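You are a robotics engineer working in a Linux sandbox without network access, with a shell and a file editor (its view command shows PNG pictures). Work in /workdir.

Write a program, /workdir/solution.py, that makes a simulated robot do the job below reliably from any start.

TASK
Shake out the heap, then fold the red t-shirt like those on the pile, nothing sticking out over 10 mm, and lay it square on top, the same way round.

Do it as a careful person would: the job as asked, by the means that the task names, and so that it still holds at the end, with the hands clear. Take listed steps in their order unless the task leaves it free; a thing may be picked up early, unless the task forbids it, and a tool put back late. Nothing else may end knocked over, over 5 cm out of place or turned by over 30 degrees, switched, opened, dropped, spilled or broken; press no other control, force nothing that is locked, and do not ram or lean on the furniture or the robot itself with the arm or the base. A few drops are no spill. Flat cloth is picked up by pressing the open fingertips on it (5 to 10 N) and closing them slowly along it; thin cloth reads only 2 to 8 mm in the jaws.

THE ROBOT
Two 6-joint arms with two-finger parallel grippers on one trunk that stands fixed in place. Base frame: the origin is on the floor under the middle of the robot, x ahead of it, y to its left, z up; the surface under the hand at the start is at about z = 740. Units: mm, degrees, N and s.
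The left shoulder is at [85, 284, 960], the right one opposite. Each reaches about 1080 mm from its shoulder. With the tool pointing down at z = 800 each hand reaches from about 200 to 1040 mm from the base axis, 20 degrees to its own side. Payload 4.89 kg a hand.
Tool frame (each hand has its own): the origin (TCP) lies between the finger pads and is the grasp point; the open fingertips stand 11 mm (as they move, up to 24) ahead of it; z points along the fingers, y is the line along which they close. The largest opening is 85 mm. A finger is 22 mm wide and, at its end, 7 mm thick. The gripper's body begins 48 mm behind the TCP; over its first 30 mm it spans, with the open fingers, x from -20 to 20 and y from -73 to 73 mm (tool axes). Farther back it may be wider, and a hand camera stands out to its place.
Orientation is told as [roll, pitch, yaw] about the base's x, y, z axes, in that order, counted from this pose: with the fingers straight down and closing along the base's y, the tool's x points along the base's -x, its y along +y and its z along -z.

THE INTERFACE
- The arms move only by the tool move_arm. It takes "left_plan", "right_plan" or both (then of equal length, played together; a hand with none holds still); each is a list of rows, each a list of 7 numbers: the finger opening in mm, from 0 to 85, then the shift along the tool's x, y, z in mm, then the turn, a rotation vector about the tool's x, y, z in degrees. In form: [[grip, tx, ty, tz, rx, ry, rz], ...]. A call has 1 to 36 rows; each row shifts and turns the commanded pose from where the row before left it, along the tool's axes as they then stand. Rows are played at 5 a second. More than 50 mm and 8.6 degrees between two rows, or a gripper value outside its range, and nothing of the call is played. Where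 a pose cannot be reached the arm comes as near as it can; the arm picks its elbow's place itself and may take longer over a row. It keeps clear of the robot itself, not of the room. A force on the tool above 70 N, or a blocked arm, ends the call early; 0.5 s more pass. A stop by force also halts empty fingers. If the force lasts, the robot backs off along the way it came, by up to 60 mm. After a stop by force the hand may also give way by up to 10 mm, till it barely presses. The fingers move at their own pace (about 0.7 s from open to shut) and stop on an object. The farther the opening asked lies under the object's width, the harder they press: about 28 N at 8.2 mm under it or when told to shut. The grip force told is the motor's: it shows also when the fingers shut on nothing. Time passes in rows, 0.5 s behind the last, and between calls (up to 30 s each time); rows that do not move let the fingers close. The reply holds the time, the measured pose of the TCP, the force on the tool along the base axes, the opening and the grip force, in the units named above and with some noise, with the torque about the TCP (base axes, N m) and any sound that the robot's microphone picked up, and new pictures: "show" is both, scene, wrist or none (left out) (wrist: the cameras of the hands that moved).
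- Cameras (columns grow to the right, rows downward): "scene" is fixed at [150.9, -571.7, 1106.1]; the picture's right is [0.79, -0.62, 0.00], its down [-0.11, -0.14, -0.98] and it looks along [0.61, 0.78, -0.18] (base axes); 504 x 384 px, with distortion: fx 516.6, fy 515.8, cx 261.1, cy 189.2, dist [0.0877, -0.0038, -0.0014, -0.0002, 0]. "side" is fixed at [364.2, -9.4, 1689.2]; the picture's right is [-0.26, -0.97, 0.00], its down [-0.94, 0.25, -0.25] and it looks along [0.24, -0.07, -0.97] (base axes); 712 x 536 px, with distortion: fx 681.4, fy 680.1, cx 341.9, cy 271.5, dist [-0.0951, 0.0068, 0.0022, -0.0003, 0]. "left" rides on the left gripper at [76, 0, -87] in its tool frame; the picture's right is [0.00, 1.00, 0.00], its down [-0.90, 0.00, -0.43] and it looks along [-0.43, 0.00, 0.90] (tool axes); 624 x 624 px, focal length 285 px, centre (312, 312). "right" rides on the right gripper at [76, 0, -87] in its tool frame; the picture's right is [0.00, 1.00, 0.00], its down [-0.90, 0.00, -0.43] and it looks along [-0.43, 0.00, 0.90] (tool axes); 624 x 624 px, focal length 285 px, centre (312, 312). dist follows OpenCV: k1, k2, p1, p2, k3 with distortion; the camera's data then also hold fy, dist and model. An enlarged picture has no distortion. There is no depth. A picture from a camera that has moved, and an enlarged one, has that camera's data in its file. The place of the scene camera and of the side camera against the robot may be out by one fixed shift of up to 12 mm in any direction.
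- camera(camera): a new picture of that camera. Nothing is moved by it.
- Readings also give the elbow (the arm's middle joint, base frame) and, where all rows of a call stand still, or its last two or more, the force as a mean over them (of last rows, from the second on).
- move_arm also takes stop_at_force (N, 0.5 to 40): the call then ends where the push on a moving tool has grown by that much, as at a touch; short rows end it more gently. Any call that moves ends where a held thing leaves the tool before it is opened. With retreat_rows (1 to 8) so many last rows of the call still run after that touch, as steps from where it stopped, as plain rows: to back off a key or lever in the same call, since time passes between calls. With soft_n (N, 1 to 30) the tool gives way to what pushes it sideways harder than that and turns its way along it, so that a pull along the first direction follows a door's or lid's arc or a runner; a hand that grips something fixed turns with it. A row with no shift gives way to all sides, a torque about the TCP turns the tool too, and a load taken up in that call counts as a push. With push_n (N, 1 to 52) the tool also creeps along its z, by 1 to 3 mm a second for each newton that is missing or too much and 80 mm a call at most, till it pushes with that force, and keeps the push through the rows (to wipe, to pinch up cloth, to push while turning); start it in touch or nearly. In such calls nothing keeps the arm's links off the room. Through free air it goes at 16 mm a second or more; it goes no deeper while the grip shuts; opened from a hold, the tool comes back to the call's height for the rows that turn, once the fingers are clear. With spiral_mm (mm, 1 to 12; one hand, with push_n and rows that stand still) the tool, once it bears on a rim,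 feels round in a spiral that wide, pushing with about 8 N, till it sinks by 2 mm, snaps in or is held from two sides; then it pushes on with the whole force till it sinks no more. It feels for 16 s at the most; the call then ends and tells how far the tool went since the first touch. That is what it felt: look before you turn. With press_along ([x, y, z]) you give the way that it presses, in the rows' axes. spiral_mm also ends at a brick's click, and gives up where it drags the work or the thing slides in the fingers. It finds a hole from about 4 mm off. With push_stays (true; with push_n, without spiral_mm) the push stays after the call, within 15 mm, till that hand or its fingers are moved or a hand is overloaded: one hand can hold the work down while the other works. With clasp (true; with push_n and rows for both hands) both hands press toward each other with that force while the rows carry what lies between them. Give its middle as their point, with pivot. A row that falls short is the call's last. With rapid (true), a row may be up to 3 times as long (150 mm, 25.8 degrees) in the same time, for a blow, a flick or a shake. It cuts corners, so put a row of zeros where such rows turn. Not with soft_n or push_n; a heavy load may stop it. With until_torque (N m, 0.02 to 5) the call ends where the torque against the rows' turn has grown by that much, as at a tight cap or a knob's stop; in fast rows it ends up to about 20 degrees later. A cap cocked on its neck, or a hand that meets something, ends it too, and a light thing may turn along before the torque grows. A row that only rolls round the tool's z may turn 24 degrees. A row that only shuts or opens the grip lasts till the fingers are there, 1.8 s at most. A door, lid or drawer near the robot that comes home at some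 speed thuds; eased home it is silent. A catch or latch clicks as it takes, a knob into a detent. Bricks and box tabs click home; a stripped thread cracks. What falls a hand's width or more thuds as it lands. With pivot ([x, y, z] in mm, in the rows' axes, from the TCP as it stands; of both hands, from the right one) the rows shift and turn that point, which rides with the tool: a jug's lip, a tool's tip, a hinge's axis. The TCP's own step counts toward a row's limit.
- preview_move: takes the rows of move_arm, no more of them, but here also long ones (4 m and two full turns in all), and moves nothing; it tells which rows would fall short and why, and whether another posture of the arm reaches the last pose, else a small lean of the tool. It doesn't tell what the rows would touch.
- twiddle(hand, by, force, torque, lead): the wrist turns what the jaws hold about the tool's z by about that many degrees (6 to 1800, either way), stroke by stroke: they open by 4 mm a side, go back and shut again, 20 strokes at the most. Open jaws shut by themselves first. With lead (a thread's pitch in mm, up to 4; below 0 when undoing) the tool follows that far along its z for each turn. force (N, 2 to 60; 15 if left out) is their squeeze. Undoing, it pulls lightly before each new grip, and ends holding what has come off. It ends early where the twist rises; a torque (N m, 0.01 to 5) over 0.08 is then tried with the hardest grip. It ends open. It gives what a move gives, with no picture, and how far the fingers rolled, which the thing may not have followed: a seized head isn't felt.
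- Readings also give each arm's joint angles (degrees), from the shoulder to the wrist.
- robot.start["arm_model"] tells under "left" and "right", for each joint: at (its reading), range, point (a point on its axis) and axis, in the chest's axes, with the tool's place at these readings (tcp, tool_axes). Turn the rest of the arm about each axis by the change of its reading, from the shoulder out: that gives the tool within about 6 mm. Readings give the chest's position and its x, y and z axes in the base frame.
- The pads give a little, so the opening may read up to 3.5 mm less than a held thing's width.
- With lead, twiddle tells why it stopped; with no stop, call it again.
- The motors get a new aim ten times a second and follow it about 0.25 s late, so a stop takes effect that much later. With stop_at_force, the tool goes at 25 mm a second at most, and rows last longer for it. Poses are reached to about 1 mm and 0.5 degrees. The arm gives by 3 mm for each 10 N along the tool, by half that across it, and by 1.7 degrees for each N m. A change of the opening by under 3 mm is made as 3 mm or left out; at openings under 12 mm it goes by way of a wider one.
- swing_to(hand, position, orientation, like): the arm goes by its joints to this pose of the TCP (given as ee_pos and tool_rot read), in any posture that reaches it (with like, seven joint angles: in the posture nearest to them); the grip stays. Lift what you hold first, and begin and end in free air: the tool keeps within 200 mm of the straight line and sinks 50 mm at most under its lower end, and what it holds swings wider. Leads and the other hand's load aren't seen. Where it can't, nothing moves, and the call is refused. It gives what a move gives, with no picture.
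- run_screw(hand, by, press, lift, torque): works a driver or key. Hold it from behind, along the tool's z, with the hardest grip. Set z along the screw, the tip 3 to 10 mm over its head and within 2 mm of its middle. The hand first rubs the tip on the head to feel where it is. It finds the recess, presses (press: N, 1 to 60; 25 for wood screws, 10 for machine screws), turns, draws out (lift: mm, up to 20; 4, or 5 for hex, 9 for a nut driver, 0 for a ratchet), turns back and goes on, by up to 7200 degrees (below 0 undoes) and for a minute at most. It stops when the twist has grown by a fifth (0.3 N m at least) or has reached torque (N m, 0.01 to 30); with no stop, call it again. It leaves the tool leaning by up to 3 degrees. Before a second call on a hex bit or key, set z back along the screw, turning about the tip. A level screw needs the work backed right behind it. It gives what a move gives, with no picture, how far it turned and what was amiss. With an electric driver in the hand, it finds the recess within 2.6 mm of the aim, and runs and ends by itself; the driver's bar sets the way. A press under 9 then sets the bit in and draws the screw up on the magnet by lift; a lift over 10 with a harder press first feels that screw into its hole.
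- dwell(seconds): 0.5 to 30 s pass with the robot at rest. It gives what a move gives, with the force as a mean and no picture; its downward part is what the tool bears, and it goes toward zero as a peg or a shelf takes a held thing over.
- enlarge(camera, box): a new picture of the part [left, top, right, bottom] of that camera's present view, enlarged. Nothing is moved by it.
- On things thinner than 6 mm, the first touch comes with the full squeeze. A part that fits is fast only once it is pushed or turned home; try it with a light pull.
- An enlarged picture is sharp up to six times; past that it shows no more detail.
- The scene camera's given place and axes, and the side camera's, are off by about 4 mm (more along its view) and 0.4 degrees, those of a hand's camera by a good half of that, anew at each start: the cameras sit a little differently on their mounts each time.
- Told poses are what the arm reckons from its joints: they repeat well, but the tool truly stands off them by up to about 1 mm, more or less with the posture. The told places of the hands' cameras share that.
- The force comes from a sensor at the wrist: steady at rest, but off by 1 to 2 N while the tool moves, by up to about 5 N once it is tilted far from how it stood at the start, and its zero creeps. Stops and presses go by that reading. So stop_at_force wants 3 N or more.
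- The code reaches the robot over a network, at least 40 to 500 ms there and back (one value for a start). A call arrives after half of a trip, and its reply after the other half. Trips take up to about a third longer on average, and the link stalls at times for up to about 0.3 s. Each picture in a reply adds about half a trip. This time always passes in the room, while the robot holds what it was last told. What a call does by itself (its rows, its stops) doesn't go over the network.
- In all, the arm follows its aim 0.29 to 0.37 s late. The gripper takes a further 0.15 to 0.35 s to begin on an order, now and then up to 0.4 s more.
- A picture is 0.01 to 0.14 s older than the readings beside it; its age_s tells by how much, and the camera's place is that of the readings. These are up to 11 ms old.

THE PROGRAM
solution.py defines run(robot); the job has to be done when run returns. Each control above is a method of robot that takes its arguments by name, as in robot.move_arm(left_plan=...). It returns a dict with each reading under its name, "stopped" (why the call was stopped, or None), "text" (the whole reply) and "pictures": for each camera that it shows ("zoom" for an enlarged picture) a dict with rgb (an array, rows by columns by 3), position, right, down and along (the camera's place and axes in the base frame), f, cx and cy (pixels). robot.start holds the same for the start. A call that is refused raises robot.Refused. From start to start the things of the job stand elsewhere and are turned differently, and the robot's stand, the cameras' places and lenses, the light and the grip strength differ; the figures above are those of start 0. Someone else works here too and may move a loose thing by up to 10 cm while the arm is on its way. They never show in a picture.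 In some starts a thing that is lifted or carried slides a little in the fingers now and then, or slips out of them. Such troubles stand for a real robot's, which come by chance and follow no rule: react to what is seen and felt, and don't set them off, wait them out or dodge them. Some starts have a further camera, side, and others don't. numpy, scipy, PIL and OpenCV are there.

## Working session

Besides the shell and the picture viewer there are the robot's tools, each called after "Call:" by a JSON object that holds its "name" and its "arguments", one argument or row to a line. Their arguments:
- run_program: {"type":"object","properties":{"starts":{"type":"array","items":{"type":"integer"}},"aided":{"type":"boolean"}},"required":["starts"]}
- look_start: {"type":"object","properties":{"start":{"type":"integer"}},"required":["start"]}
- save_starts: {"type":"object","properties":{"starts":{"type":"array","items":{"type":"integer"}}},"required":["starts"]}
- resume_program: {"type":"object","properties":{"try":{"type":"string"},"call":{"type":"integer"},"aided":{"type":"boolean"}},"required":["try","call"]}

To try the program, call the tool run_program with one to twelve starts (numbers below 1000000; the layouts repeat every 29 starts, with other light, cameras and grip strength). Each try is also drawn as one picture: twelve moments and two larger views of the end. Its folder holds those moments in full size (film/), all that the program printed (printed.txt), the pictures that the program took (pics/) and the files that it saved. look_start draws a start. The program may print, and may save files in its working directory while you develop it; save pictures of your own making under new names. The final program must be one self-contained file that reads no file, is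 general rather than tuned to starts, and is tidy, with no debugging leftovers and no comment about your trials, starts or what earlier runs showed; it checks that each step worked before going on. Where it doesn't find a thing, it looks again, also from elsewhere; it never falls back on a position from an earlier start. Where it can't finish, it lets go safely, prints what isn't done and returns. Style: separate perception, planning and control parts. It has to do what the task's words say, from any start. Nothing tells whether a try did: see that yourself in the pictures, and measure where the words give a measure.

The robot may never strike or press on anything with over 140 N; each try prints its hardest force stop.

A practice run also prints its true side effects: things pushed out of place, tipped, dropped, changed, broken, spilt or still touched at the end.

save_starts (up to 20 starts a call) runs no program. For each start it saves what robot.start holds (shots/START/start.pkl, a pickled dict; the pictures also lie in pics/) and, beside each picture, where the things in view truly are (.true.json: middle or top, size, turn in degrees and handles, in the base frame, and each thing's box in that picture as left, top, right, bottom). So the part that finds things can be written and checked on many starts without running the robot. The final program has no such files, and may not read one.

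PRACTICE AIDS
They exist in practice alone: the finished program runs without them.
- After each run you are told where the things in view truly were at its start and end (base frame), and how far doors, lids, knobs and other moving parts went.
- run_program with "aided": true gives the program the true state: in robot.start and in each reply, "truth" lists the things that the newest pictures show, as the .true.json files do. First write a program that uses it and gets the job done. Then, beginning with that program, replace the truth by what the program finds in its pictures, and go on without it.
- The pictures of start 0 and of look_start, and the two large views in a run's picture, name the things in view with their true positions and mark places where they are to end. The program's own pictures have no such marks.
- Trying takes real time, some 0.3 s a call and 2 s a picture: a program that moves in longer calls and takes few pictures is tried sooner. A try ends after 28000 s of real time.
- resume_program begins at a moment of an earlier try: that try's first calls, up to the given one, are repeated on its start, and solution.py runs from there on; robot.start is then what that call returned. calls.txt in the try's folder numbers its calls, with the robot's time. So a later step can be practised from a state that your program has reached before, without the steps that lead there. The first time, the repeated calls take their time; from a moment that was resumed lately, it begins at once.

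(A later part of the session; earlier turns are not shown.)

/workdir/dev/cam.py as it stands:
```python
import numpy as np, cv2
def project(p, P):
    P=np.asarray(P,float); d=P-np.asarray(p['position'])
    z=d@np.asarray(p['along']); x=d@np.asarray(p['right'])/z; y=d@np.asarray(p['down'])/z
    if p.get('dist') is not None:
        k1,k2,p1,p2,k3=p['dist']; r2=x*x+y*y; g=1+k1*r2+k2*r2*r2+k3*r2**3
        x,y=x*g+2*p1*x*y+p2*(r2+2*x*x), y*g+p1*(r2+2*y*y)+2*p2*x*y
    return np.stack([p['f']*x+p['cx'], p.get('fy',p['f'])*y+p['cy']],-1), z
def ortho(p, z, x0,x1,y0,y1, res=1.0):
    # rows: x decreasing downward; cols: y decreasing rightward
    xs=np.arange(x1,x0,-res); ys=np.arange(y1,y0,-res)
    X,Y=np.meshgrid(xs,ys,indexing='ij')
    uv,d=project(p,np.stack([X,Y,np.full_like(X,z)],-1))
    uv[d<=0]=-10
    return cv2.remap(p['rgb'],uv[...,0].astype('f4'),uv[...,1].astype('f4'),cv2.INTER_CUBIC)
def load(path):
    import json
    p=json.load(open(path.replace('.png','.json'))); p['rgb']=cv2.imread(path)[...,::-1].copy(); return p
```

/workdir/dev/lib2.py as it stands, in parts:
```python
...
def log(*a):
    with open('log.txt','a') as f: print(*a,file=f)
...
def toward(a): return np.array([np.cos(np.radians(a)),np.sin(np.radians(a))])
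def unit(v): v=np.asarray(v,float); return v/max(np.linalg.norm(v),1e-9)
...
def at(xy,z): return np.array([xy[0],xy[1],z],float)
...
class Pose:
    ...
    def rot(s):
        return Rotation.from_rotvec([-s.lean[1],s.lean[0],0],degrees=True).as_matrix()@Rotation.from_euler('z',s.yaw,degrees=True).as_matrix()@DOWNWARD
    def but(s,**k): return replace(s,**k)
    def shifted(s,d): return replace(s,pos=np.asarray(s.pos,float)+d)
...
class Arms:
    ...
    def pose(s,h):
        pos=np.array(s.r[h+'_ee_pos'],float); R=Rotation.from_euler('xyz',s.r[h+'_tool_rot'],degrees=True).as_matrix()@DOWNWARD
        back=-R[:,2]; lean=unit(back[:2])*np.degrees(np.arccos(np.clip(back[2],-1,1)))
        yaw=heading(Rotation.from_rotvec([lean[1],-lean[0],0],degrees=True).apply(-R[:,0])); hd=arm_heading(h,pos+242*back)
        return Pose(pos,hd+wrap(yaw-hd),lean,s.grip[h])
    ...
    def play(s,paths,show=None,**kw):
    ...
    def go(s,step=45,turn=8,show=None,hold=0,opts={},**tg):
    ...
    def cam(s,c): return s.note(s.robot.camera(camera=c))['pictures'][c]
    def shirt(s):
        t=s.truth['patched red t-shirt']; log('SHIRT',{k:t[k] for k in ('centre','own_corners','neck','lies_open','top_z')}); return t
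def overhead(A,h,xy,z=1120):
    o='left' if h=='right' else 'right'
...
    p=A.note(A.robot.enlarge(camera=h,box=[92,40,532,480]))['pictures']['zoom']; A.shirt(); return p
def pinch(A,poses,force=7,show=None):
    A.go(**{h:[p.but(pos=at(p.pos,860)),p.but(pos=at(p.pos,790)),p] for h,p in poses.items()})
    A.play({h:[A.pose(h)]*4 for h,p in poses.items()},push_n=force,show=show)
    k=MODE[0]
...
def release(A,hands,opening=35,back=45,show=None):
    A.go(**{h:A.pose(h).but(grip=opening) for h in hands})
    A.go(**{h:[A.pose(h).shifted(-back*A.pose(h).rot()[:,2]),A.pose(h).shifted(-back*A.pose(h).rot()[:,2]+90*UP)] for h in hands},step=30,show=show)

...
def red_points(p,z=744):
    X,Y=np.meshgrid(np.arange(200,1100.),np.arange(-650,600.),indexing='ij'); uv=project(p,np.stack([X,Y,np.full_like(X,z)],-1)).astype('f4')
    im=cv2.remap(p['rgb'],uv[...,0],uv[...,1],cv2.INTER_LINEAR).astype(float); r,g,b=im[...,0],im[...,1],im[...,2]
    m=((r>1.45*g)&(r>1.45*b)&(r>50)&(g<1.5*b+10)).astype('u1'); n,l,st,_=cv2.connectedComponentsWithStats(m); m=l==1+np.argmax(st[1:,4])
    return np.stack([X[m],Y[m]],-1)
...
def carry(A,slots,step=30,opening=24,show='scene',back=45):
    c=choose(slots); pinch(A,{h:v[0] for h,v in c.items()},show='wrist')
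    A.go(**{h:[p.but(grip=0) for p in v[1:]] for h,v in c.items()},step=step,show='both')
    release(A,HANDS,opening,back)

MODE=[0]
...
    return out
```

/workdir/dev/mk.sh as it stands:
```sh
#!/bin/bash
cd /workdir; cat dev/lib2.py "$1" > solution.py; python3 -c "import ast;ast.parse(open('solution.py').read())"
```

View /workdir/dev/a.png

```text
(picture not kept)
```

```bash
cd /workdir; python3 - <<'E'
s=open('dev/lib2.py').read()
s=s.replace("""    A.play({h:[A.pose(h)]*4 for h,p in poses.items()},push_n=force,show=show)
    return A.play({h:[A.pose(h).but(grip=g) for g in (p.grip/2,0)] for h,p in poses.items()},show=show)""",
"""    A.play({h:[A.pose(h)]*4 for h,p in poses.items()},push_n=force,show=show)
    k=MODE[0]
    if k==0: return A.play({h:[A.pose(h).but(grip=0)] for h in poses},show=show)
    if k==1: return A.play({h:[A.pose(h).but(grip=0).shifted([0,0,0.3*i]) for i in range(1,5)] for h in poses},show=show)
    if k==2: return A.play({h:[A.pose(h).but(grip=0)] for h in poses},push_n=force,show=show)""")
s+='''
MODE=[0]
def tip(xy,z,yaw,lean=(0,0),grip=0):
    p=Pose(at(xy,z),yaw,np.array(lean,float),grip); return p.shifted(-24*p.rot()[:,2])
def arc(start,end,yaw,height,z0=744,z1=758,lean=45,opening=32):
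    start,end=np.array(start,float),np.array(end,float); d=unit(end-start); out=[tip(start,z0,yaw,grip=opening)]
    for f,hh,l in ((0.12,0.5,0),(0.3,0.88,0.1),(0.5,1,0.35),(0.7,0.88,0.65),(0.88,0.5,0.9),(1,0,1)):
        out.append(tip(start+f*(end-start),z0+f*(z1-z0)+hh*height,yaw,d*lean*l))
    return out
'''
open('dev/lib2.py','w').write(s)
E
cat > dev/e6.py <<'E'

def run(robot):
    A=Arms(robot); yc=146
    for mode,sg,pts in ((0,1,((405,288),(704,287))),(1,-1,((405,-7),(688,13)))):
        MODE[0]=mode; slots=[]
        for x,ye in pts:
            e=abs(ye-yc)-86; r=e-27; yf=yc+sg*86
            slots.append(arc([x,ye-sg*11],[x,yf+sg*(8-r)],0,r+5))
        carry(A,slots,step=20,back=35)
        P=red_points(overhead(A,'left',[520,yc]))
    MODE[0]=2
    band=P[abs(P[:,0]-400)<10]; lo,hi=band[:,1].min(),band[:,1].max(); top=P[:,0].min(); hem=P[:,0].max(); slots=[]
    band=P[abs(P[:,0]-hem+40)<10]; shift=(band[:,1].min()+band[:,1].max()-lo-hi)/2
    xf=hem-(hem-top-209); log('strip',lo,hi,top,hem,xf)
    for y in (lo+18,hi-18):
        xe=P[abs(P[:,1]-y)<4][:,0].min()
        slots.append(arc([xe+13,y],[xf+199-(xe+30-top),y+shift],90,125,z0=748,z1=766,opening=36))
    carry(A,slots,step=35,opening=28,back=35)
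    P=red_points(overhead(A,'left',[600,yc]),750)
    xm=P[:,0].min()+90; ye=P[abs(P[:,0]-xm)<10][:,1].min(); log('edge',xm,ye)
    MODE[0]=0
    A.go(left=Pose(at([520,450],1080)))
    pinch(A,{'right':tip([xm,ye+16],752,0,grip=44)},show='wrist')
    ax=toward(-12); d=toward(-102); e=np.array([597,-225])+58*d-10*ax
    A.go(right=[tip([xm,ye-10],810,0),tip(e-230*d,870,-12,15*d),tip(e-110*d,875,-12,25*d)],step=25,show='both'); A.shirt()
    A.go(right=[tip(e-40*d,835,-12,35*d),tip(e,806,-12,45*d)],step=20,show='both'); A.shirt()
    release(A,['right'],34,35)
    overhead(A,'right',[597,-225],1050); A.cam('scene')
E
dev/mk.sh dev/e6.py
```

```text
(no output)
```

Call:
{"name": "resume_program", "arguments": {
  "try": "007_start21",
  "call": 29,
  "aided": true
}}

```text
start 21: the program ran to its end; ended at 149 s after 35 calls; force stops 0; side effects: none; picture: runs/009_start21/film.png
truly, at the start (base frame, mm): patched red t-shirt middle [659.0, 38.0, 763.0], its own corners (two of the hem, then the upper outer ends) [[573.0, 8.0, 742.0], [649.0, -42.0, 755.0], [724.0, -43.0, 751.0], [612.0, 135.0, 741.0]], the middle of its top edge [769.0, 17.0, 755.0], 24% lying open; short divider middle [545.0, 383.0, 757.0], turned -180.0 degrees; long divider middle [545.0, 418.0, 757.0], turned -180.0 degrees; short divider middle [545.0, 453.0, 757.0], turned -180.0 degrees; folded yellow t-shirt middle [597.0, -225.0, 770.0], turned -102.0 degrees; divider holder middle [545.0, 453.0, 746.0], turned -90.0 degrees; long divider middle [545.0, 488.0, 757.0], turned -180.0 degrees; folded blue t-shirt middle [601.0, -222.0, 750.0], turned -104.0 degrees; short divider middle [545.0, 523.0, 757.0], turned -180.0 degrees; green button tube middle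 [398.0, 487.0, 762.0], turned -90.0 degrees; leaflet middle [799.0, 675.0, 873.0], turned -90.0 degrees; pink chalk shaker middle [332.0, 450.0, 760.0], turned -90.0 degrees; blue darning wool middle [332.0, 525.0, 761.0], turned -90.0 degrees
truly, at the end (base frame, mm): patched red t-shirt middle [588.0, -144.0, 776.0], its own corners (two of the hem, then the upper outer ends) [[643.0, -21.0, 753.0], [708.0, -137.0, 768.0], [579.0, -288.0, 786.0], [564.0, -53.0, 754.0]], the middle of its top edge [662.0, -144.0, 795.0], 36% lying open; folded yellow t-shirt middle [597.0, -225.0, 770.0], turned -102.0 degrees; folded blue t-shirt middle [601.0, -222.0, 750.0], turned -104.0 degrees; short divider middle [545.0, 383.0, 757.0], turned -180.0 degrees; number four slice middle [605.0, -500.0, 749.0], turned -180.0 degrees; number two slice middle [725.0, -501.0, 749.0], turned -180.0 degrees; divider holder middle [545.0, 453.0, 746.0], turned -90.0 degrees
```

```bash
cd /workdir; d=$(ls -d runs/* | tail -1); echo $d; cat $d/log.txt | grep -E -A1 "push_n|MARG|strip|edge" | grep -v SHIRT | cut -c1-170; tail -1 $d/calls.txt; python3 dev/orth.py dev/a.png 4 220 1.05 744 $(ls $d/pics/*zoom.png | tail -4)
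```

```text
runs/009_start21
move 4 {'push_n': 7} t 77.5 real 24  ('r', [407.2, 277.4, 765.6], 'err 2', 32.3, [0.1, -0.1, 7.6]) ('l', [705.0, 275.7, 765.5], 'err 3', 32.3, [-0.2, -0.5, 6.7])
move 1  t 79.3 real 32  ('r', [407.8, 277.3, 766.4], 'err 1', 3.0, [-0.7, -1.3, 8.7]) ('l', [705.7, 274.7, 766.5], 'err 2', 2.7, [0.4, -1.2, 8.3])
--
move 4 {'push_n': 7} t 94.9 real 22  ('r', [405.3, 3.5, 767.1], 'err 1', 32.7, [-0.4, -0.1, 5.4]) ('l', [687.4, 22.6, 766.7], 'err 2', 32.3, [-1.3, 0.8, 6.8])
move 4  t 97.6 real 38  ('r', [405.6, 2.8, 767.5], 'err 1', 1.5, [0.2, 0.1, 4.7]) ('l', [687.7, 22.6, 768.0], 'err 0', 2.3, [0.3, -0.6, 5.8])
--
strip 44.0 229.0 339.0 728.0 548.0
choose [-61.  90.  59.] {'right': (array([368.,  62., 772.]), 90), 'left': (array([370., 211., 772.]), -90)}
--
move 4 {'push_n': 7} t 113.8 real 24  ('r', [368.4, 62.2, 766.8], 'err 6', 36.1, [-0.2, 0.5, 6.4]) ('l', [370.6, 213.0, 767.1], 'err 5', 36.1, [0.0, -0.2, 6.1])
move 1 {'push_n': 7} t 116.1 real 32  ('r', [368.8, 62.3, 767.9], 'err 1', 2.3, [0.2, 0.6, 7.8]) ('l', [370.8, 213.1, 768.3], 'err 1', 2.7, [1.4, 0.5, 7.9])
MARGINS [-61.  90.  59.]
move 18  t 120.2 real 62  ('r', [665.7, 60.8, 847.0], 'err 83', 1.9, [-0.2, 0.6, 0.5]) ('l', [674.5, 209.6, 840.1], 'err 71', 2.7, [0.0, 0.7, -1.8])
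MARGINS [-0. 90. 59.]
move 1  t 122.0 real 22  ('l', [674.3, 209.7, 840.1], 'err 0', 28.1, [-0.1, 1.0, -1.7]) ('r', [665.5, 60.9, 846.9], 'err 0', 28.1, [0.3, 1.1, 0.4])
MARGINS [-46.  90.  59.]
move 5  t 123.0 real 3  ('l', [686.2, 210.3, 853.0], 'err 104', 28.1, [0.2, 1.0, -3.0]) ('r', [665.8, 60.1, 848.9], 'err 117', 28.1, [-0.3, 0.8, 0.1])
--
edge 613.0 21.0
move 8  t 129.7 real 4  ('l', [521.0, 450.5, 1079.4], 'err 1', 85.1, [0.6, -0.1, -0.1])
--
move 4 {'push_n': 7} t 134.6 real 20  ('r', [611.9, 36.6, 771.1], 'err 5', 44.5, [-0.8, -0.6, 4.5])
move 1  t 136.4 real 28  ('r', [612.5, 37.4, 772.4], 'err 2', 3.0, [-1.2, 1.7, 5.7])
64 148.7 s camera
```

View /workdir/dev/a.png

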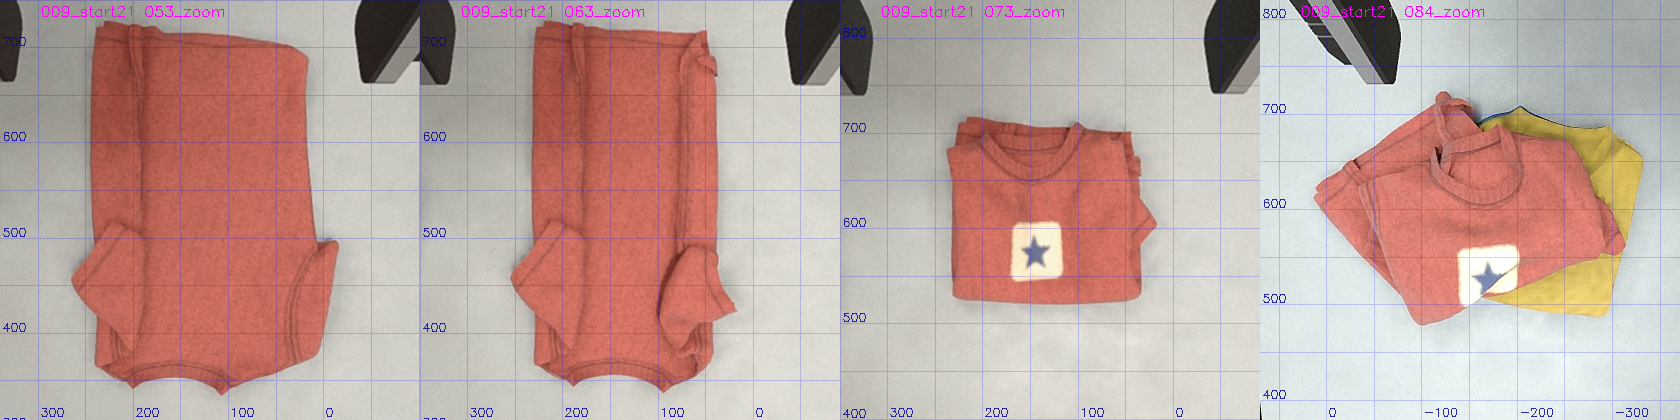

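```bash
cd /workdir; ls; ls dev runs; cat dev/lib2.py
```

```text
dev
pics
runs
shots
solution.py
start0
dev:
a.png
b.png
c.png
cam.py
crop.py
e1.py
e2.py
e3.py
e4.py
e5.py
e6.py
lib.py
lib2.py
mk.sh
mont.py
orth.py
ov.py
ov_scene0.png
ov_scene1.png
ov_side0.png
ov_side1.png
starts.py
t1.py
t2.py

runs:
003_start0
004_start0
004_start13
004_start19
004_start9
005_start0
005_start13
005_start17
005_start19
005_start21
005_start22
005_start8
005_start9
006_start21
007_start21
008_start21
009_start21
import numpy as np, cv2, time, itertools
from dataclasses import dataclass, replace, field
from scipy.spatial.transform import Rotation
def log(*a):
    with open('log.txt','a') as f: print(*a,file=f)
HANDS=('left','right'); SIDE={'left':1,'right':-1}; UP=np.array([0,0,1.]); DOWNWARD=np.diag([-1.,1.,-1.])
def heading(v): return float(np.degrees(np.arctan2(v[1],v[0])))
def toward(a): return np.array([np.cos(np.radians(a)),np.sin(np.radians(a))])
def unit(v): v=np.asarray(v,float); return v/max(np.linalg.norm(v),1e-9)
def wrap(a,p=360.): return (a+p/2)%p-p/2
def at(xy,z): return np.array([xy[0],xy[1],z],float)
@dataclass(frozen=True)
class Pose:
    pos: np.ndarray
    yaw: float=0.
    lean: np.ndarray=(0.,0.)
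    grip: float=85.
    def rot(s):
        return Rotation.from_rotvec([-s.lean[1],s.lean[0],0],degrees=True).as_matrix()@Rotation.from_euler('z',s.yaw,degrees=True).as_matrix()@DOWNWARD
    def but(s,**k): return replace(s,**k)
    def shifted(s,d): return replace(s,pos=np.asarray(s.pos,float)+d)
    def blend(s,o,f):
        m=lambda a,b: np.asarray(a,float)*(1-f)+np.asarray(b,float)*f
        return Pose(m(s.pos,o.pos),float(m(s.yaw,o.yaw)),m(s.lean,o.lean),o.grip)
BASE={h:np.array([60,420.*SIDE[h],960]) for h in HANDS}
def arm_heading(h,wrist):
    d=wrist[:2]-BASE[h][:2]; return heading(d)+SIDE[h]*np.degrees(np.arcsin(min(1,134/np.linalg.norm(d))))
def chain(h,p):
    R=p.rot(); pos=np.asarray(p.pos,float); W=pos-242*R[:,2]; hd=arm_heading(h,W); a=at(toward(hd),0); n=np.cross(UP,a)
    u=unit(np.cross(R[:,2],n)); P6=W-100*u; rho=(P6-BASE[h])@a; dz=P6[2]-BASE[h][2]; dist=np.hypot(rho,dz)
    el=np.arctan2(dz,rho)+np.arccos(np.clip((425**2+dist**2-392**2)/(2*425*dist),-1,1))
    E=BASE[h]+425*(np.cos(el)*a+np.sin(el)*UP); out=SIDE[h]*n
    caps=[(pos+15*R[:,2],pos-48*R[:,2],22),(pos-75*R[:,2],W-20*R[:,2],45),(pos+R@[76,0,-87],pos+R@[40,0,-110],28),(W,P6-15*u,42),(P6,P6+127*out,42),(P6+127*out,E,42)]
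    return dict(reach=817-dist,twist=175-abs(p.yaw-hd),caps=caps)
def gap(c1,c2):
    t=np.linspace(0,1,9)[:,None]
    P=[np.vstack([a+t*(b-a) for a,b,_ in c]) for c in (c1,c2)]; r=[np.repeat([x[2] for x in c],9) for c in (c1,c2)]
    return float((np.linalg.norm(P[0][:,None]-P[1][None],axis=2)-r[0][:,None]-r[1][None]).min())
def margins(pair):
    c={h:chain(h,pair[h]) for h in pair}
    return min(v['reach'] for v in c.values()),min(v['twist'] for v in c.values()),gap(c['left']['caps'],c['right']['caps'])
class Arms:
    def __init__(s,robot):
        s.robot=robot; s.truth={}; s.note(robot.start)
        s.grip={h:(0. if s.r[h+'_width']<14 else min(85.,round(s.r[h+'_width']))) for h in HANDS}
    def note(s,r):
        if 'left_ee_pos' in r: s.r=r
        tr=r.get('truth')
        if tr:
            for t in (tr['things'] if isinstance(tr,dict) else tr): s.truth[t['name']]=t
        return r
    def pose(s,h):
        pos=np.array(s.r[h+'_ee_pos'],float); R=Rotation.from_euler('xyz',s.r[h+'_tool_rot'],degrees=True).as_matrix()@DOWNWARD
        back=-R[:,2]; lean=unit(back[:2])*np.degrees(np.arccos(np.clip(back[2],-1,1)))
        yaw=heading(Rotation.from_rotvec([lean[1],-lean[0],0],degrees=True).apply(-R[:,0])); hd=arm_heading(h,pos+242*back)
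        return Pose(pos,hd+wrap(yaw-hd),lean,s.grip[h])
    def rows(s,h,poses):
        p=s.pose(h); out=[]
        for q in poses:
            R=p.rot(); out.append([float(v) for v in (q.grip,*(R.T@(q.pos-p.pos)),*Rotation.from_matrix(R.T@q.rot()).as_rotvec(degrees=True))]); p=q
        return out
    def play(s,paths,show=None,**kw):
        n=max(len(v) for v in paths.values())
        m=np.min([margins({h:paths[h][i] if h in paths else s.pose(h) for h in HANDS}) for i in range(n)],axis=0)
        if m.min()<25: log('MARGINS',m.round())
        for i in range(0,n,36):
            a={h+'_plan':s.rows(h,v[i:i+36]) for h,v in paths.items()}
            if show and i+36>=n: a['show']=show
            t=time.time(); r=s.note(s.robot.move_arm(**a,**kw))
            for h,v in paths.items(): s.grip[h]=v[i:i+36][-1].grip
            log('move',n,kw or '','t',r['t'],'real %.0f'%(time.time()-t),(r['stopped'] or '')[:70],*[(h[0],r[h+'_ee_pos'],'err %.0f'%np.linalg.norm(r[h+'_ee_pos']-v[i:i+36][-1].pos),r[h+'_width'],r[h+'_force']) for h,v in paths.items()])
            if r['stopped']: break
        return r
    def go(s,step=45,turn=8,show=None,hold=0,opts={},**tg):
        tg={h:(v if isinstance(v,list) else [v]) for h,v in tg.items()}
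        cur={h:s.pose(h) for h in tg}; paths={h:[] for h in tg}
        for k in range(max(len(v) for v in tg.values())):
            nx={h:v[min(k,len(v)-1)] for h,v in tg.items()}
            m=max(1,*[int(np.ceil(max(np.linalg.norm(nx[h].pos-cur[h].pos)/step,np.hypot(nx[h].yaw-cur[h].yaw,np.linalg.norm(np.subtract(nx[h].lean,cur[h].lean)))*(1+np.linalg.norm(nx[h].lean)/400)/turn))) for h in tg])
            for h in tg: paths[h]+=[cur[h].blend(nx[h],i/m) for i in range(1,m+1)]
            cur=nx
        for h in tg: paths[h]+=[paths[h][-1]]*hold
        return s.play(paths,show=show,**opts)
    def cam(s,c): return s.note(s.robot.camera(camera=c))['pictures'][c]
    def shirt(s):
        t=s.truth['patched red t-shirt']; log('SHIRT',{k:t[k] for k in ('centre','own_corners','neck','lies_open','top_z')}); return t
def overhead(A,h,xy,z=1120):
    o='left' if h=='right' else 'right'
    A.go(**{h:Pose(at(np.add(xy,[50,0]),z),0,(18,0)),o:Pose(at([520,xy[1]+SIDE[o]*380],1080))})
    p=A.note(A.robot.enlarge(camera=h,box=[92,40,532,480]))['pictures']['zoom']; A.shirt(); return p
def pinch(A,poses,force=7,show=None):
    A.go(**{h:[p.but(pos=at(p.pos,860)),p.but(pos=at(p.pos,790)),p] for h,p in poses.items()})
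    A.play({h:[A.pose(h)]*4 for h,p in poses.items()},push_n=force,show=show)
    k=MODE[0]
    if k==0: return A.play({h:[A.pose(h).but(grip=0)] for h in poses},show=show)
    if k==1: return A.play({h:[A.pose(h).but(grip=0).shifted([0,0,0.3*i]) for i in range(1,5)] for h in poses},show=show)
    if k==2: return A.play({h:[A.pose(h).but(grip=0)] for h in poses},push_n=force,show=show)
def release(A,hands,opening=35,back=45,show=None):
    A.go(**{h:A.pose(h).but(grip=opening) for h in hands})
    A.go(**{h:[A.pose(h).shifted(-back*A.pose(h).rot()[:,2]),A.pose(h).shifted(-back*A.pose(h).rot()[:,2]+90*UP)] for h in hands},step=30,show=show)

def project(p,P):
    d=np.asarray(P,float)-p['position']; z=np.maximum(d@p['along'],1e-3)
    return np.stack([p['f']*(d@p['right'])/z+p['cx'],p['f']*(d@p['down'])/z+p['cy']],-1)
def red_points(p,z=744):
    X,Y=np.meshgrid(np.arange(200,1100.),np.arange(-650,600.),indexing='ij'); uv=project(p,np.stack([X,Y,np.full_like(X,z)],-1)).astype('f4')
    im=cv2.remap(p['rgb'],uv[...,0],uv[...,1],cv2.INTER_LINEAR).astype(float); r,g,b=im[...,0],im[...,1],im[...,2]
    m=((r>1.45*g)&(r>1.45*b)&(r>50)&(g<1.5*b+10)).astype('u1'); n,l,st,_=cv2.connectedComponentsWithStats(m); m=l==1+np.argmax(st[1:,4])
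    return np.stack([X[m],Y[m]],-1)
def choose(slots):
    """slots: two lists of Poses; pick hands and flips"""
    best=None
    for order in (HANDS,HANDS[::-1]):
        for fl in itertools.product((-360,-180,0,180,360),repeat=2):
            c={h:[p.but(yaw=p.yaw+f) for p in s] for h,s,f in zip(order,slots,fl)}
            if max(abs(p.yaw) for v in c.values() for p in v)>240: continue
            m=np.min([margins({h:c[h][i] for h in HANDS}) for i in range(len(slots[0]))],axis=0)
            sc=min(m[0],m[1]*3,m[2],100)+0.05*min(m[2],200)-0.02*sum(abs(v[0].yaw) for v in c.values())
            if best is None or sc>best[0]: best=(sc,c,m)
    log('choose',best[2].round(),{h:(v[0].pos.round(),round(v[0].yaw)) for h,v in best[1].items()})
    return best[1]
def carry(A,slots,step=30,opening=24,show='scene',back=45):
    c=choose(slots); pinch(A,{h:v[0] for h,v in c.items()},show='wrist')
    A.go(**{h:[p.but(grip=0) for p in v[1:]] for h,v in c.items()},step=step,show='both')
    release(A,HANDS,opening,back)

MODE=[0]
def tip(xy,z,yaw,lean=(0,0),grip=0):
    p=Pose(at(xy,z),yaw,np.array(lean,float),grip); return p.shifted(-24*p.rot()[:,2])
def arc(start,end,yaw,height,z0=744,z1=758,lean=45,opening=32):
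    start,end=np.array(start,float),np.array(end,float); d=unit(end-start); out=[tip(start,z0,yaw,grip=opening)]
    for f,hh,l in ((0.12,0.5,0),(0.3,0.88,0.1),(0.5,1,0.35),(0.7,0.88,0.65),(0.88,0.5,0.9),(1,0,1)):
        out.append(tip(start+f*(end-start),z0+f*(z1-z0)+hh*height,yaw,d*lean*l))
    return out
```

```bash
cd /workdir; for f in dev/e3.py dev/e4.py dev/e5.py dev/e6.py; do echo "=== $f"; cat $f; done; cat dev/mk.sh dev/orth.py dev/crop.py dev/mont.py dev/cam.py
```

```text
=== dev/e3.py

def run(robot):
    A=Arms(robot); t=A.shirt(); c=np.array(t['centre']); s=which(robot); oc=np.array(t['own_corners'])
    V={0:1,9:2,13:3,19:4,22:1,8:2,21:3,17:4}[s]
    ref=oc[3,:2]-oc[0,:2]; a=np.radians(ang(ref)-ang([15,132])); M=np.array([[np.cos(a),-np.sin(a)],[np.sin(a),np.cos(a)]])
    loc=lambda p: c[:2]+M@(np.array(p)-[722,109])
    xy=loc([652,45] if s in (0,9,13,19) else [655,30]); d=M@[1,0.]
    A.go(right=([500,-350,1000],rpy(0,0,0),85))
    yaw=close_yaw(d,90)
    pinch(A,'left',xy,yaw,show='wrist',rows=(0,0))
    y0=c[1]; top=np.array([620,y0,1330.]); psi=70
    side=rpy(0,-80,psi); u=side[:,2]
    A.go(left=[([xy[0],xy[1],950],),(top,)],right=([520,y0-400,1050],side),show='both',hold=3); t=A.shirt()
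    k={1:3,2:1,3:2,4:2}[V]
    if V in (1,2):
        oc=np.array(t['own_corners']); turn=(ang(-u)-ang(oc[k]-oc.mean(0))+180)%360-180; log('turn',turn)
        lo,hi=-140,140
        ny=float(np.clip(yaw+turn,lo,hi)) if lo-20<yaw+turn<hi+20 else float(np.clip((yaw+turn+180)%360-180,lo,hi))
        A.go(left=[(None,rpy(0,0,(yaw+ny)/2)),(None,rpy(0,0,ny))],show='both',hold=5); A.cam('right'); t=A.shirt()
    P=np.array(t['own_corners'][k])+[0,0,5]
    A.go(right=[(P-120*u,side,60)],show='wrist')
    A.go(right=[(P+5*u,side,60)],step=25,show='wrist')
    A.go(right=(None,None,0),hold=2,show='wrist'); t=A.shirt()
    if V==4:
        A.go(left=(None,None,85),hold=2)
        A.go(left=[(top+[0,250,0],rpy(0,0,0)),([520,y0+400,1050],rpy(0,-80,-70))],right=[(P+[0,-50,100],),([620,y0,1330],rpy(0,-10,psi))],hold=3,show='both'); A.shirt()
        A.go(right=(None,rpy(0,-10,psi-90)),hold=3); A.cam('left'); A.shirt()
        return
    D=np.linalg.norm(np.array(t['own_corners'][k])-t['own_corners'][0]); log('D',D)
    Rl=A.pose('left')[1]
    half=max(D/2,110)
    A.go(left=([620,y0+half,1200],Rl),right=([620,y0-half,1190],rpy(0,-30,90)),step=25,hold=2,show='both'); A.shirt()
    for i in range(8):
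        half+=10
        r=A.go(left=([620,y0+half,1200],),right=([620,y0-half,1190],),hold=2)
        if i==0: f0=r['left_force'][1]-r['right_force'][1]
        if abs(r['left_force'][1]-r['right_force'][1]-f0)>4: break
    A.cam('scene'); A.cam('side'); A.shirt(); half-=8
    A.go(left=[([820,y0+half,1120],),([400,y0+half,790],)],right=[([820,y0-half,1120],),([400,y0-half,785],)],show='both'); A.shirt()
    A.go(left=(None,None,60),right=(None,None,60),hold=2)
    A.go(left=([400,y0+half+30,950],),right=([400,y0-half-30,950],))
    overhead(A,'left',[580,y0])
=== dev/e4.py

def run(robot):
    A=Arms(robot)
    a,b=np.array([600,62.]),np.array([463,-52.]); y0=140; half=np.linalg.norm(a-b)/2
    P={'left':Pose(at(a,768),-141,grip=36),'right':Pose(at(b,768),39,grip=36)}
    log(margins(P))
    pinch(A,P,show='wrist')
    L,R=A.pose('left'),A.pose('right')
    def pair(x,z,lean=0,h=half): return L.but(pos=at([x,y0+h],z),yaw=-90,lean=(lean,0)),R.but(pos=at([x,y0-h],z),yaw=90,lean=(lean,0))
    l,r=pair(680,1170,-30)
    A.go(left=[L.shifted([-60,70,200]),l],right=[R.shifted([-60,70,200]),r],show='scene'); A.shirt()
    l,r=A.pose('left'),A.pose('right')
    A.play({h:[p.shifted([dx,0,dz]) for dx,dz in ((50,40),(50,40),(-50,0),(-50,0),(50,40),(50,40),(0,0),(0,0),(0,0))] for h,p in (('left',l),('right',r))},rapid=True,show='scene'); A.shirt()
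    ks=[pair(760,1110,-35),pair(560,900,-35),pair(420,800,-40),pair(345,772,-50)]
    A.go(left=[k[0] for k in ks],right=[k[1] for k in ks],step=35,show='both'); A.shirt()
    release(A,HANDS,show='wrist')
    overhead(A,'left',[500,y0])
=== dev/e5.py

def run(robot):
    A=Arms(robot); yc=146
    overhead(A,'left',[520,yc])
    for sg,over in ((1,25),(-1,8)):
        y=yc+sg*88+(25 if sg<0 else 0)*0.6
        def slot(x): 
            return [Pose(at([x,y],768),0,(0,0),36),Pose(at([x,y-sg*45],860)),Pose(at([x,y-sg*135],925)),Pose(at([x,y-sg*135],905)),Pose(at([x,y-sg*45],795),0,(0,sg*25)),Pose(at([x,y+sg*over],772),0,(0,sg*40))]
        carry(A,[slot(394),slot(700)])
        pts=red_points(overhead(A,'left',[520,yc]))
    band=pts[abs(pts[:,0]-549)<10]; lo,hi=band[:,1].min(),band[:,1].max(); x0=pts[:,0].min()+195; log('band',lo,hi,x0)
    def slot(y): return [Pose(at([x0,y],775),90,(0,0),40),Pose(at([x0,y],900),90),Pose(at([x0-60,y],985),90),Pose(at([x0-170,y],965),90),Pose(at([x0-40,y],805),90,(25,0)),Pose(at([x0+25,y],778),90,(40,0))]
    carry(A,[slot(lo+16),slot(hi-16)],opening=30)
    pts=red_points(overhead(A,'left',[520,yc]),750)
    ym=(pts[:,1].min()+pts[:,1].max())/2; xe=pts[abs(pts[:,1]-ym)<15][:,0].max(); log('edge',xe,ym)
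    A.go(left=Pose(at([520,450],1080)))
    pinch(A,{'right':Pose(at([xe-16,ym],778),90,(0,0),44)},show='wrist')
    d=toward(-12); e=np.array([597,-225])-99*d
    P=lambda xy,z,yaw,lean=0: Pose(at(xy,z),yaw,-lean*d,0)
    A.go(right=[P([xe-50,ym],880,90),P([xe-120,ym],1000,90),P(e+200*d,1030,-102)],left=Pose(at([520,330],1000),0,(0,60)),step=35,show='both',hold=2); A.shirt()
    A.go(right=[P(e+200*d,1005,-102),P(e+50*d,850,-102,25),P(e+2*d,820,-102,45)],step=30,show='both'); A.shirt()
    release(A,['right'],34)
    overhead(A,'right',[597,-225],1050); A.cam('scene')
=== dev/e6.py

def run(robot):
    A=Arms(robot); yc=146
    for mode,sg,pts in ((0,1,((405,288),(704,287))),(1,-1,((405,-7),(688,13)))):
        MODE[0]=mode; slots=[]
        for x,ye in pts:
            e=abs(ye-yc)-86; r=e-27; yf=yc+sg*86
            slots.append(arc([x,ye-sg*11],[x,yf+sg*(8-r)],0,r+5))
        carry(A,slots,step=20,back=35)
        P=red_points(overhead(A,'left',[520,yc]))
    MODE[0]=2
    band=P[abs(P[:,0]-400)<10]; lo,hi=band[:,1].min(),band[:,1].max(); top=P[:,0].min(); hem=P[:,0].max(); slots=[]
    band=P[abs(P[:,0]-hem+40)<10]; shift=(band[:,1].min()+band[:,1].max()-lo-hi)/2
    xf=hem-(hem-top-209); log('strip',lo,hi,top,hem,xf)
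    for y in (lo+18,hi-18):
        xe=P[abs(P[:,1]-y)<4][:,0].min()
        slots.append(arc([xe+13,y],[xf+199-(xe+30-top),y+shift],90,125,z0=748,z1=766,opening=36))
    carry(A,slots,step=35,opening=28,back=35)
    P=red_points(overhead(A,'left',[600,yc]),750)
    xm=P[:,0].min()+90; ye=P[abs(P[:,0]-xm)<10][:,1].min(); log('edge',xm,ye)
    MODE[0]=0
    A.go(left=Pose(at([520,450],1080)))
    pinch(A,{'right':tip([xm,ye+16],752,0,grip=44)},show='wrist')
    ax=toward(-12); d=toward(-102); e=np.array([597,-225])+58*d-10*ax
    A.go(right=[tip([xm,ye-10],810,0),tip(e-230*d,870,-12,15*d),tip(e-110*d,875,-12,25*d)],step=25,show='both'); A.shirt()
    A.go(right=[tip(e-40*d,835,-12,35*d),tip(e,806,-12,45*d)],step=20,show='both'); A.shirt()
    release(A,['right'],34,35)
    overhead(A,'right',[597,-225],1050); A.cam('scene')
#!/bin/bash
cd /workdir; cat dev/lib2.py "$1" > solution.py; python3 -c "import ast;ast.parse(open('solution.py').read())"
import sys; sys.path.insert(0,'dev')
from cam import *
# usage: out cols halfsize res z files...
out=sys.argv[1]; cols=int(sys.argv[2]); half=int(sys.argv[3]); res=float(sys.argv[4]); z=float(sys.argv[5]); ims=[]
for f in sys.argv[6:]:
    p=load(f); big=ortho(p,z,200,1100,-700,600,4).astype(float); r,g,b=big[...,0],big[...,1],big[...,2]
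    m=((r>1.45*g)&(r>1.45*b)&(r>50)&(g<1.5*b+10)).astype('u1')
    n,l,st,_=cv2.connectedComponentsWithStats(m); x,y,w,h,_=st[1+np.argmax(st[1:,4])]
    cx=round((1100-4*(y+h/2))/10)*10; cy=round((600-4*(x+w/2))/10)*10
    im=np.ascontiguousarray(ortho(p,z,cx-half,cx+half,cy-half,cy+half,res)[...,::-1]); ov=im.copy()
    for v in range(-1000,1200,50):
        a=int((cx+half-v)/res); bb=int((cy+half-v)/res)
        cv2.line(ov,(0,a),(2000,a),(255,0,0),1); cv2.line(ov,(bb,0),(bb,2000),(255,0,0),1)
        if v%100==0: cv2.putText(im,str(v),(2,a-2),0,0.4,(160,0,0),1); cv2.putText(im,str(v),(bb+2,im.shape[0]-4),0,0.4,(160,0,0),1)
    im=cv2.addWeighted(im,0.82,ov,0.18,0)
    cv2.putText(im,f.split('/')[1]+' '+f.split('/')[-1][:-4],(40,16),0,0.5,(255,0,255),1); ims.append(im)
size=ims[0].shape[0]; rows=(len(ims)+cols-1)//cols; M=np.zeros((rows*size,cols*size,3),np.uint8)
for k,im in enumerate(ims): M[k//cols*size:(k//cols+1)*size,k%cols*size:(k%cols+1)*size]=im[:size,:size]
cv2.imwrite(out,M)
import sys,cv2,numpy as np
# crop around the red thing
out=sys.argv[1]; cols=int(sys.argv[2]); size=int(sys.argv[3]); ims=[]
for f in sys.argv[4:]:
    im=cv2.imread(f); b,g,r=[im[...,i].astype(float) for i in range(3)]
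    m=((r>1.55*g)&(r>1.55*b)&(r>35)&(g<1.5*b+10)).astype('u1'); m=cv2.morphologyEx(m,cv2.MORPH_OPEN,np.ones((3,3)))
    n,l,st,_=cv2.connectedComponentsWithStats(cv2.dilate(m,np.ones((9,9))))
    if n>1:
        x,y,w,h,_=st[1+np.argmax(st[1:,4])]; s=max(w,h)*1.12; cx,cy=x+w/2,y+h/2
    else: s=max(im.shape); cx,cy=im.shape[1]/2,im.shape[0]/2
    k=size/s; im=cv2.warpAffine(im,np.array([[k,0,size/2-k*cx],[0,k,size/2-k*cy]]),(size,size),flags=cv2.INTER_CUBIC)
    cv2.putText(im,f.split('/')[1]+' '+f.split('/')[-1][:-4],(4,16),0,0.5,(255,0,255),1); ims.append(im)
rows=(len(ims)+cols-1)//cols; M=np.zeros((rows*size,cols*size,3),np.uint8)
for k,im in enumerate(ims): M[k//cols*size:(k//cols+1)*size,k%cols*size:(k%cols+1)*size]=im
cv2.imwrite(out,M)
import sys,cv2,numpy as np
out=sys.argv[1]; cols=int(sys.argv[2]); size=int(sys.argv[3]); ims=[]
for f in sys.argv[4:]:
    im=cv2.imread(f); k=size/max(im.shape[:2]); im=cv2.resize(im,None,fx=k,fy=k,interpolation=cv2.INTER_AREA if k<1 else cv2.INTER_CUBIC)
    cv2.putText(im,f.split('/')[-1][:-4] if len(set(x.split('/')[1] for x in sys.argv[4:]))==1 else f.split('/')[1]+' '+f.split('/')[-1][:-4],(4,16),0,0.5,(255,0,255),1); ims.append(im)
h=max(i.shape[0] for i in ims); w=max(i.shape[1] for i in ims)
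rows=(len(ims)+cols-1)//cols; M=np.zeros((rows*h,cols*w,3),np.uint8)
for k,im in enumerate(ims): M[k//cols*h:k//cols*h+im.shape[0],k%cols*w:k%cols*w+im.shape[1]]=im
cv2.imwrite(out,M)
import numpy as np, cv2
def project(p, P):
    P=np.asarray(P,float); d=P-np.asarray(p['position'])
    z=d@np.asarray(p['along']); x=d@np.asarray(p['right'])/z; y=d@np.asarray(p['down'])/z
    if p.get('dist') is not None:
        k1,k2,p1,p2,k3=p['dist']; r2=x*x+y*y; g=1+k1*r2+k2*r2*r2+k3*r2**3
        x,y=x*g+2*p1*x*y+p2*(r2+2*x*x), y*g+p1*(r2+2*y*y)+2*p2*x*y
    return np.stack([p['f']*x+p['cx'], p.get('fy',p['f'])*y+p['cy']],-1), z
def ortho(p, z, x0,x1,y0,y1, res=1.0):
    # rows: x decreasing downward; cols: y decreasing rightward
    xs=np.arange(x1,x0,-res); ys=np.arange(y1,y0,-res)
    X,Y=np.meshgrid(xs,ys,indexing='ij')
    uv,d=project(p,np.stack([X,Y,np.full_like(X,z)],-1))
    uv[d<=0]=-10
    return cv2.remap(p['rgb'],uv[...,0].astype('f4'),uv[...,1].astype('f4'),cv2.INTER_CUBIC)
def load(path):
    import json
    p=json.load(open(path.replace('.png','.json'))); p['rgb']=cv2.imread(path)[...,::-1].copy(); return p
```

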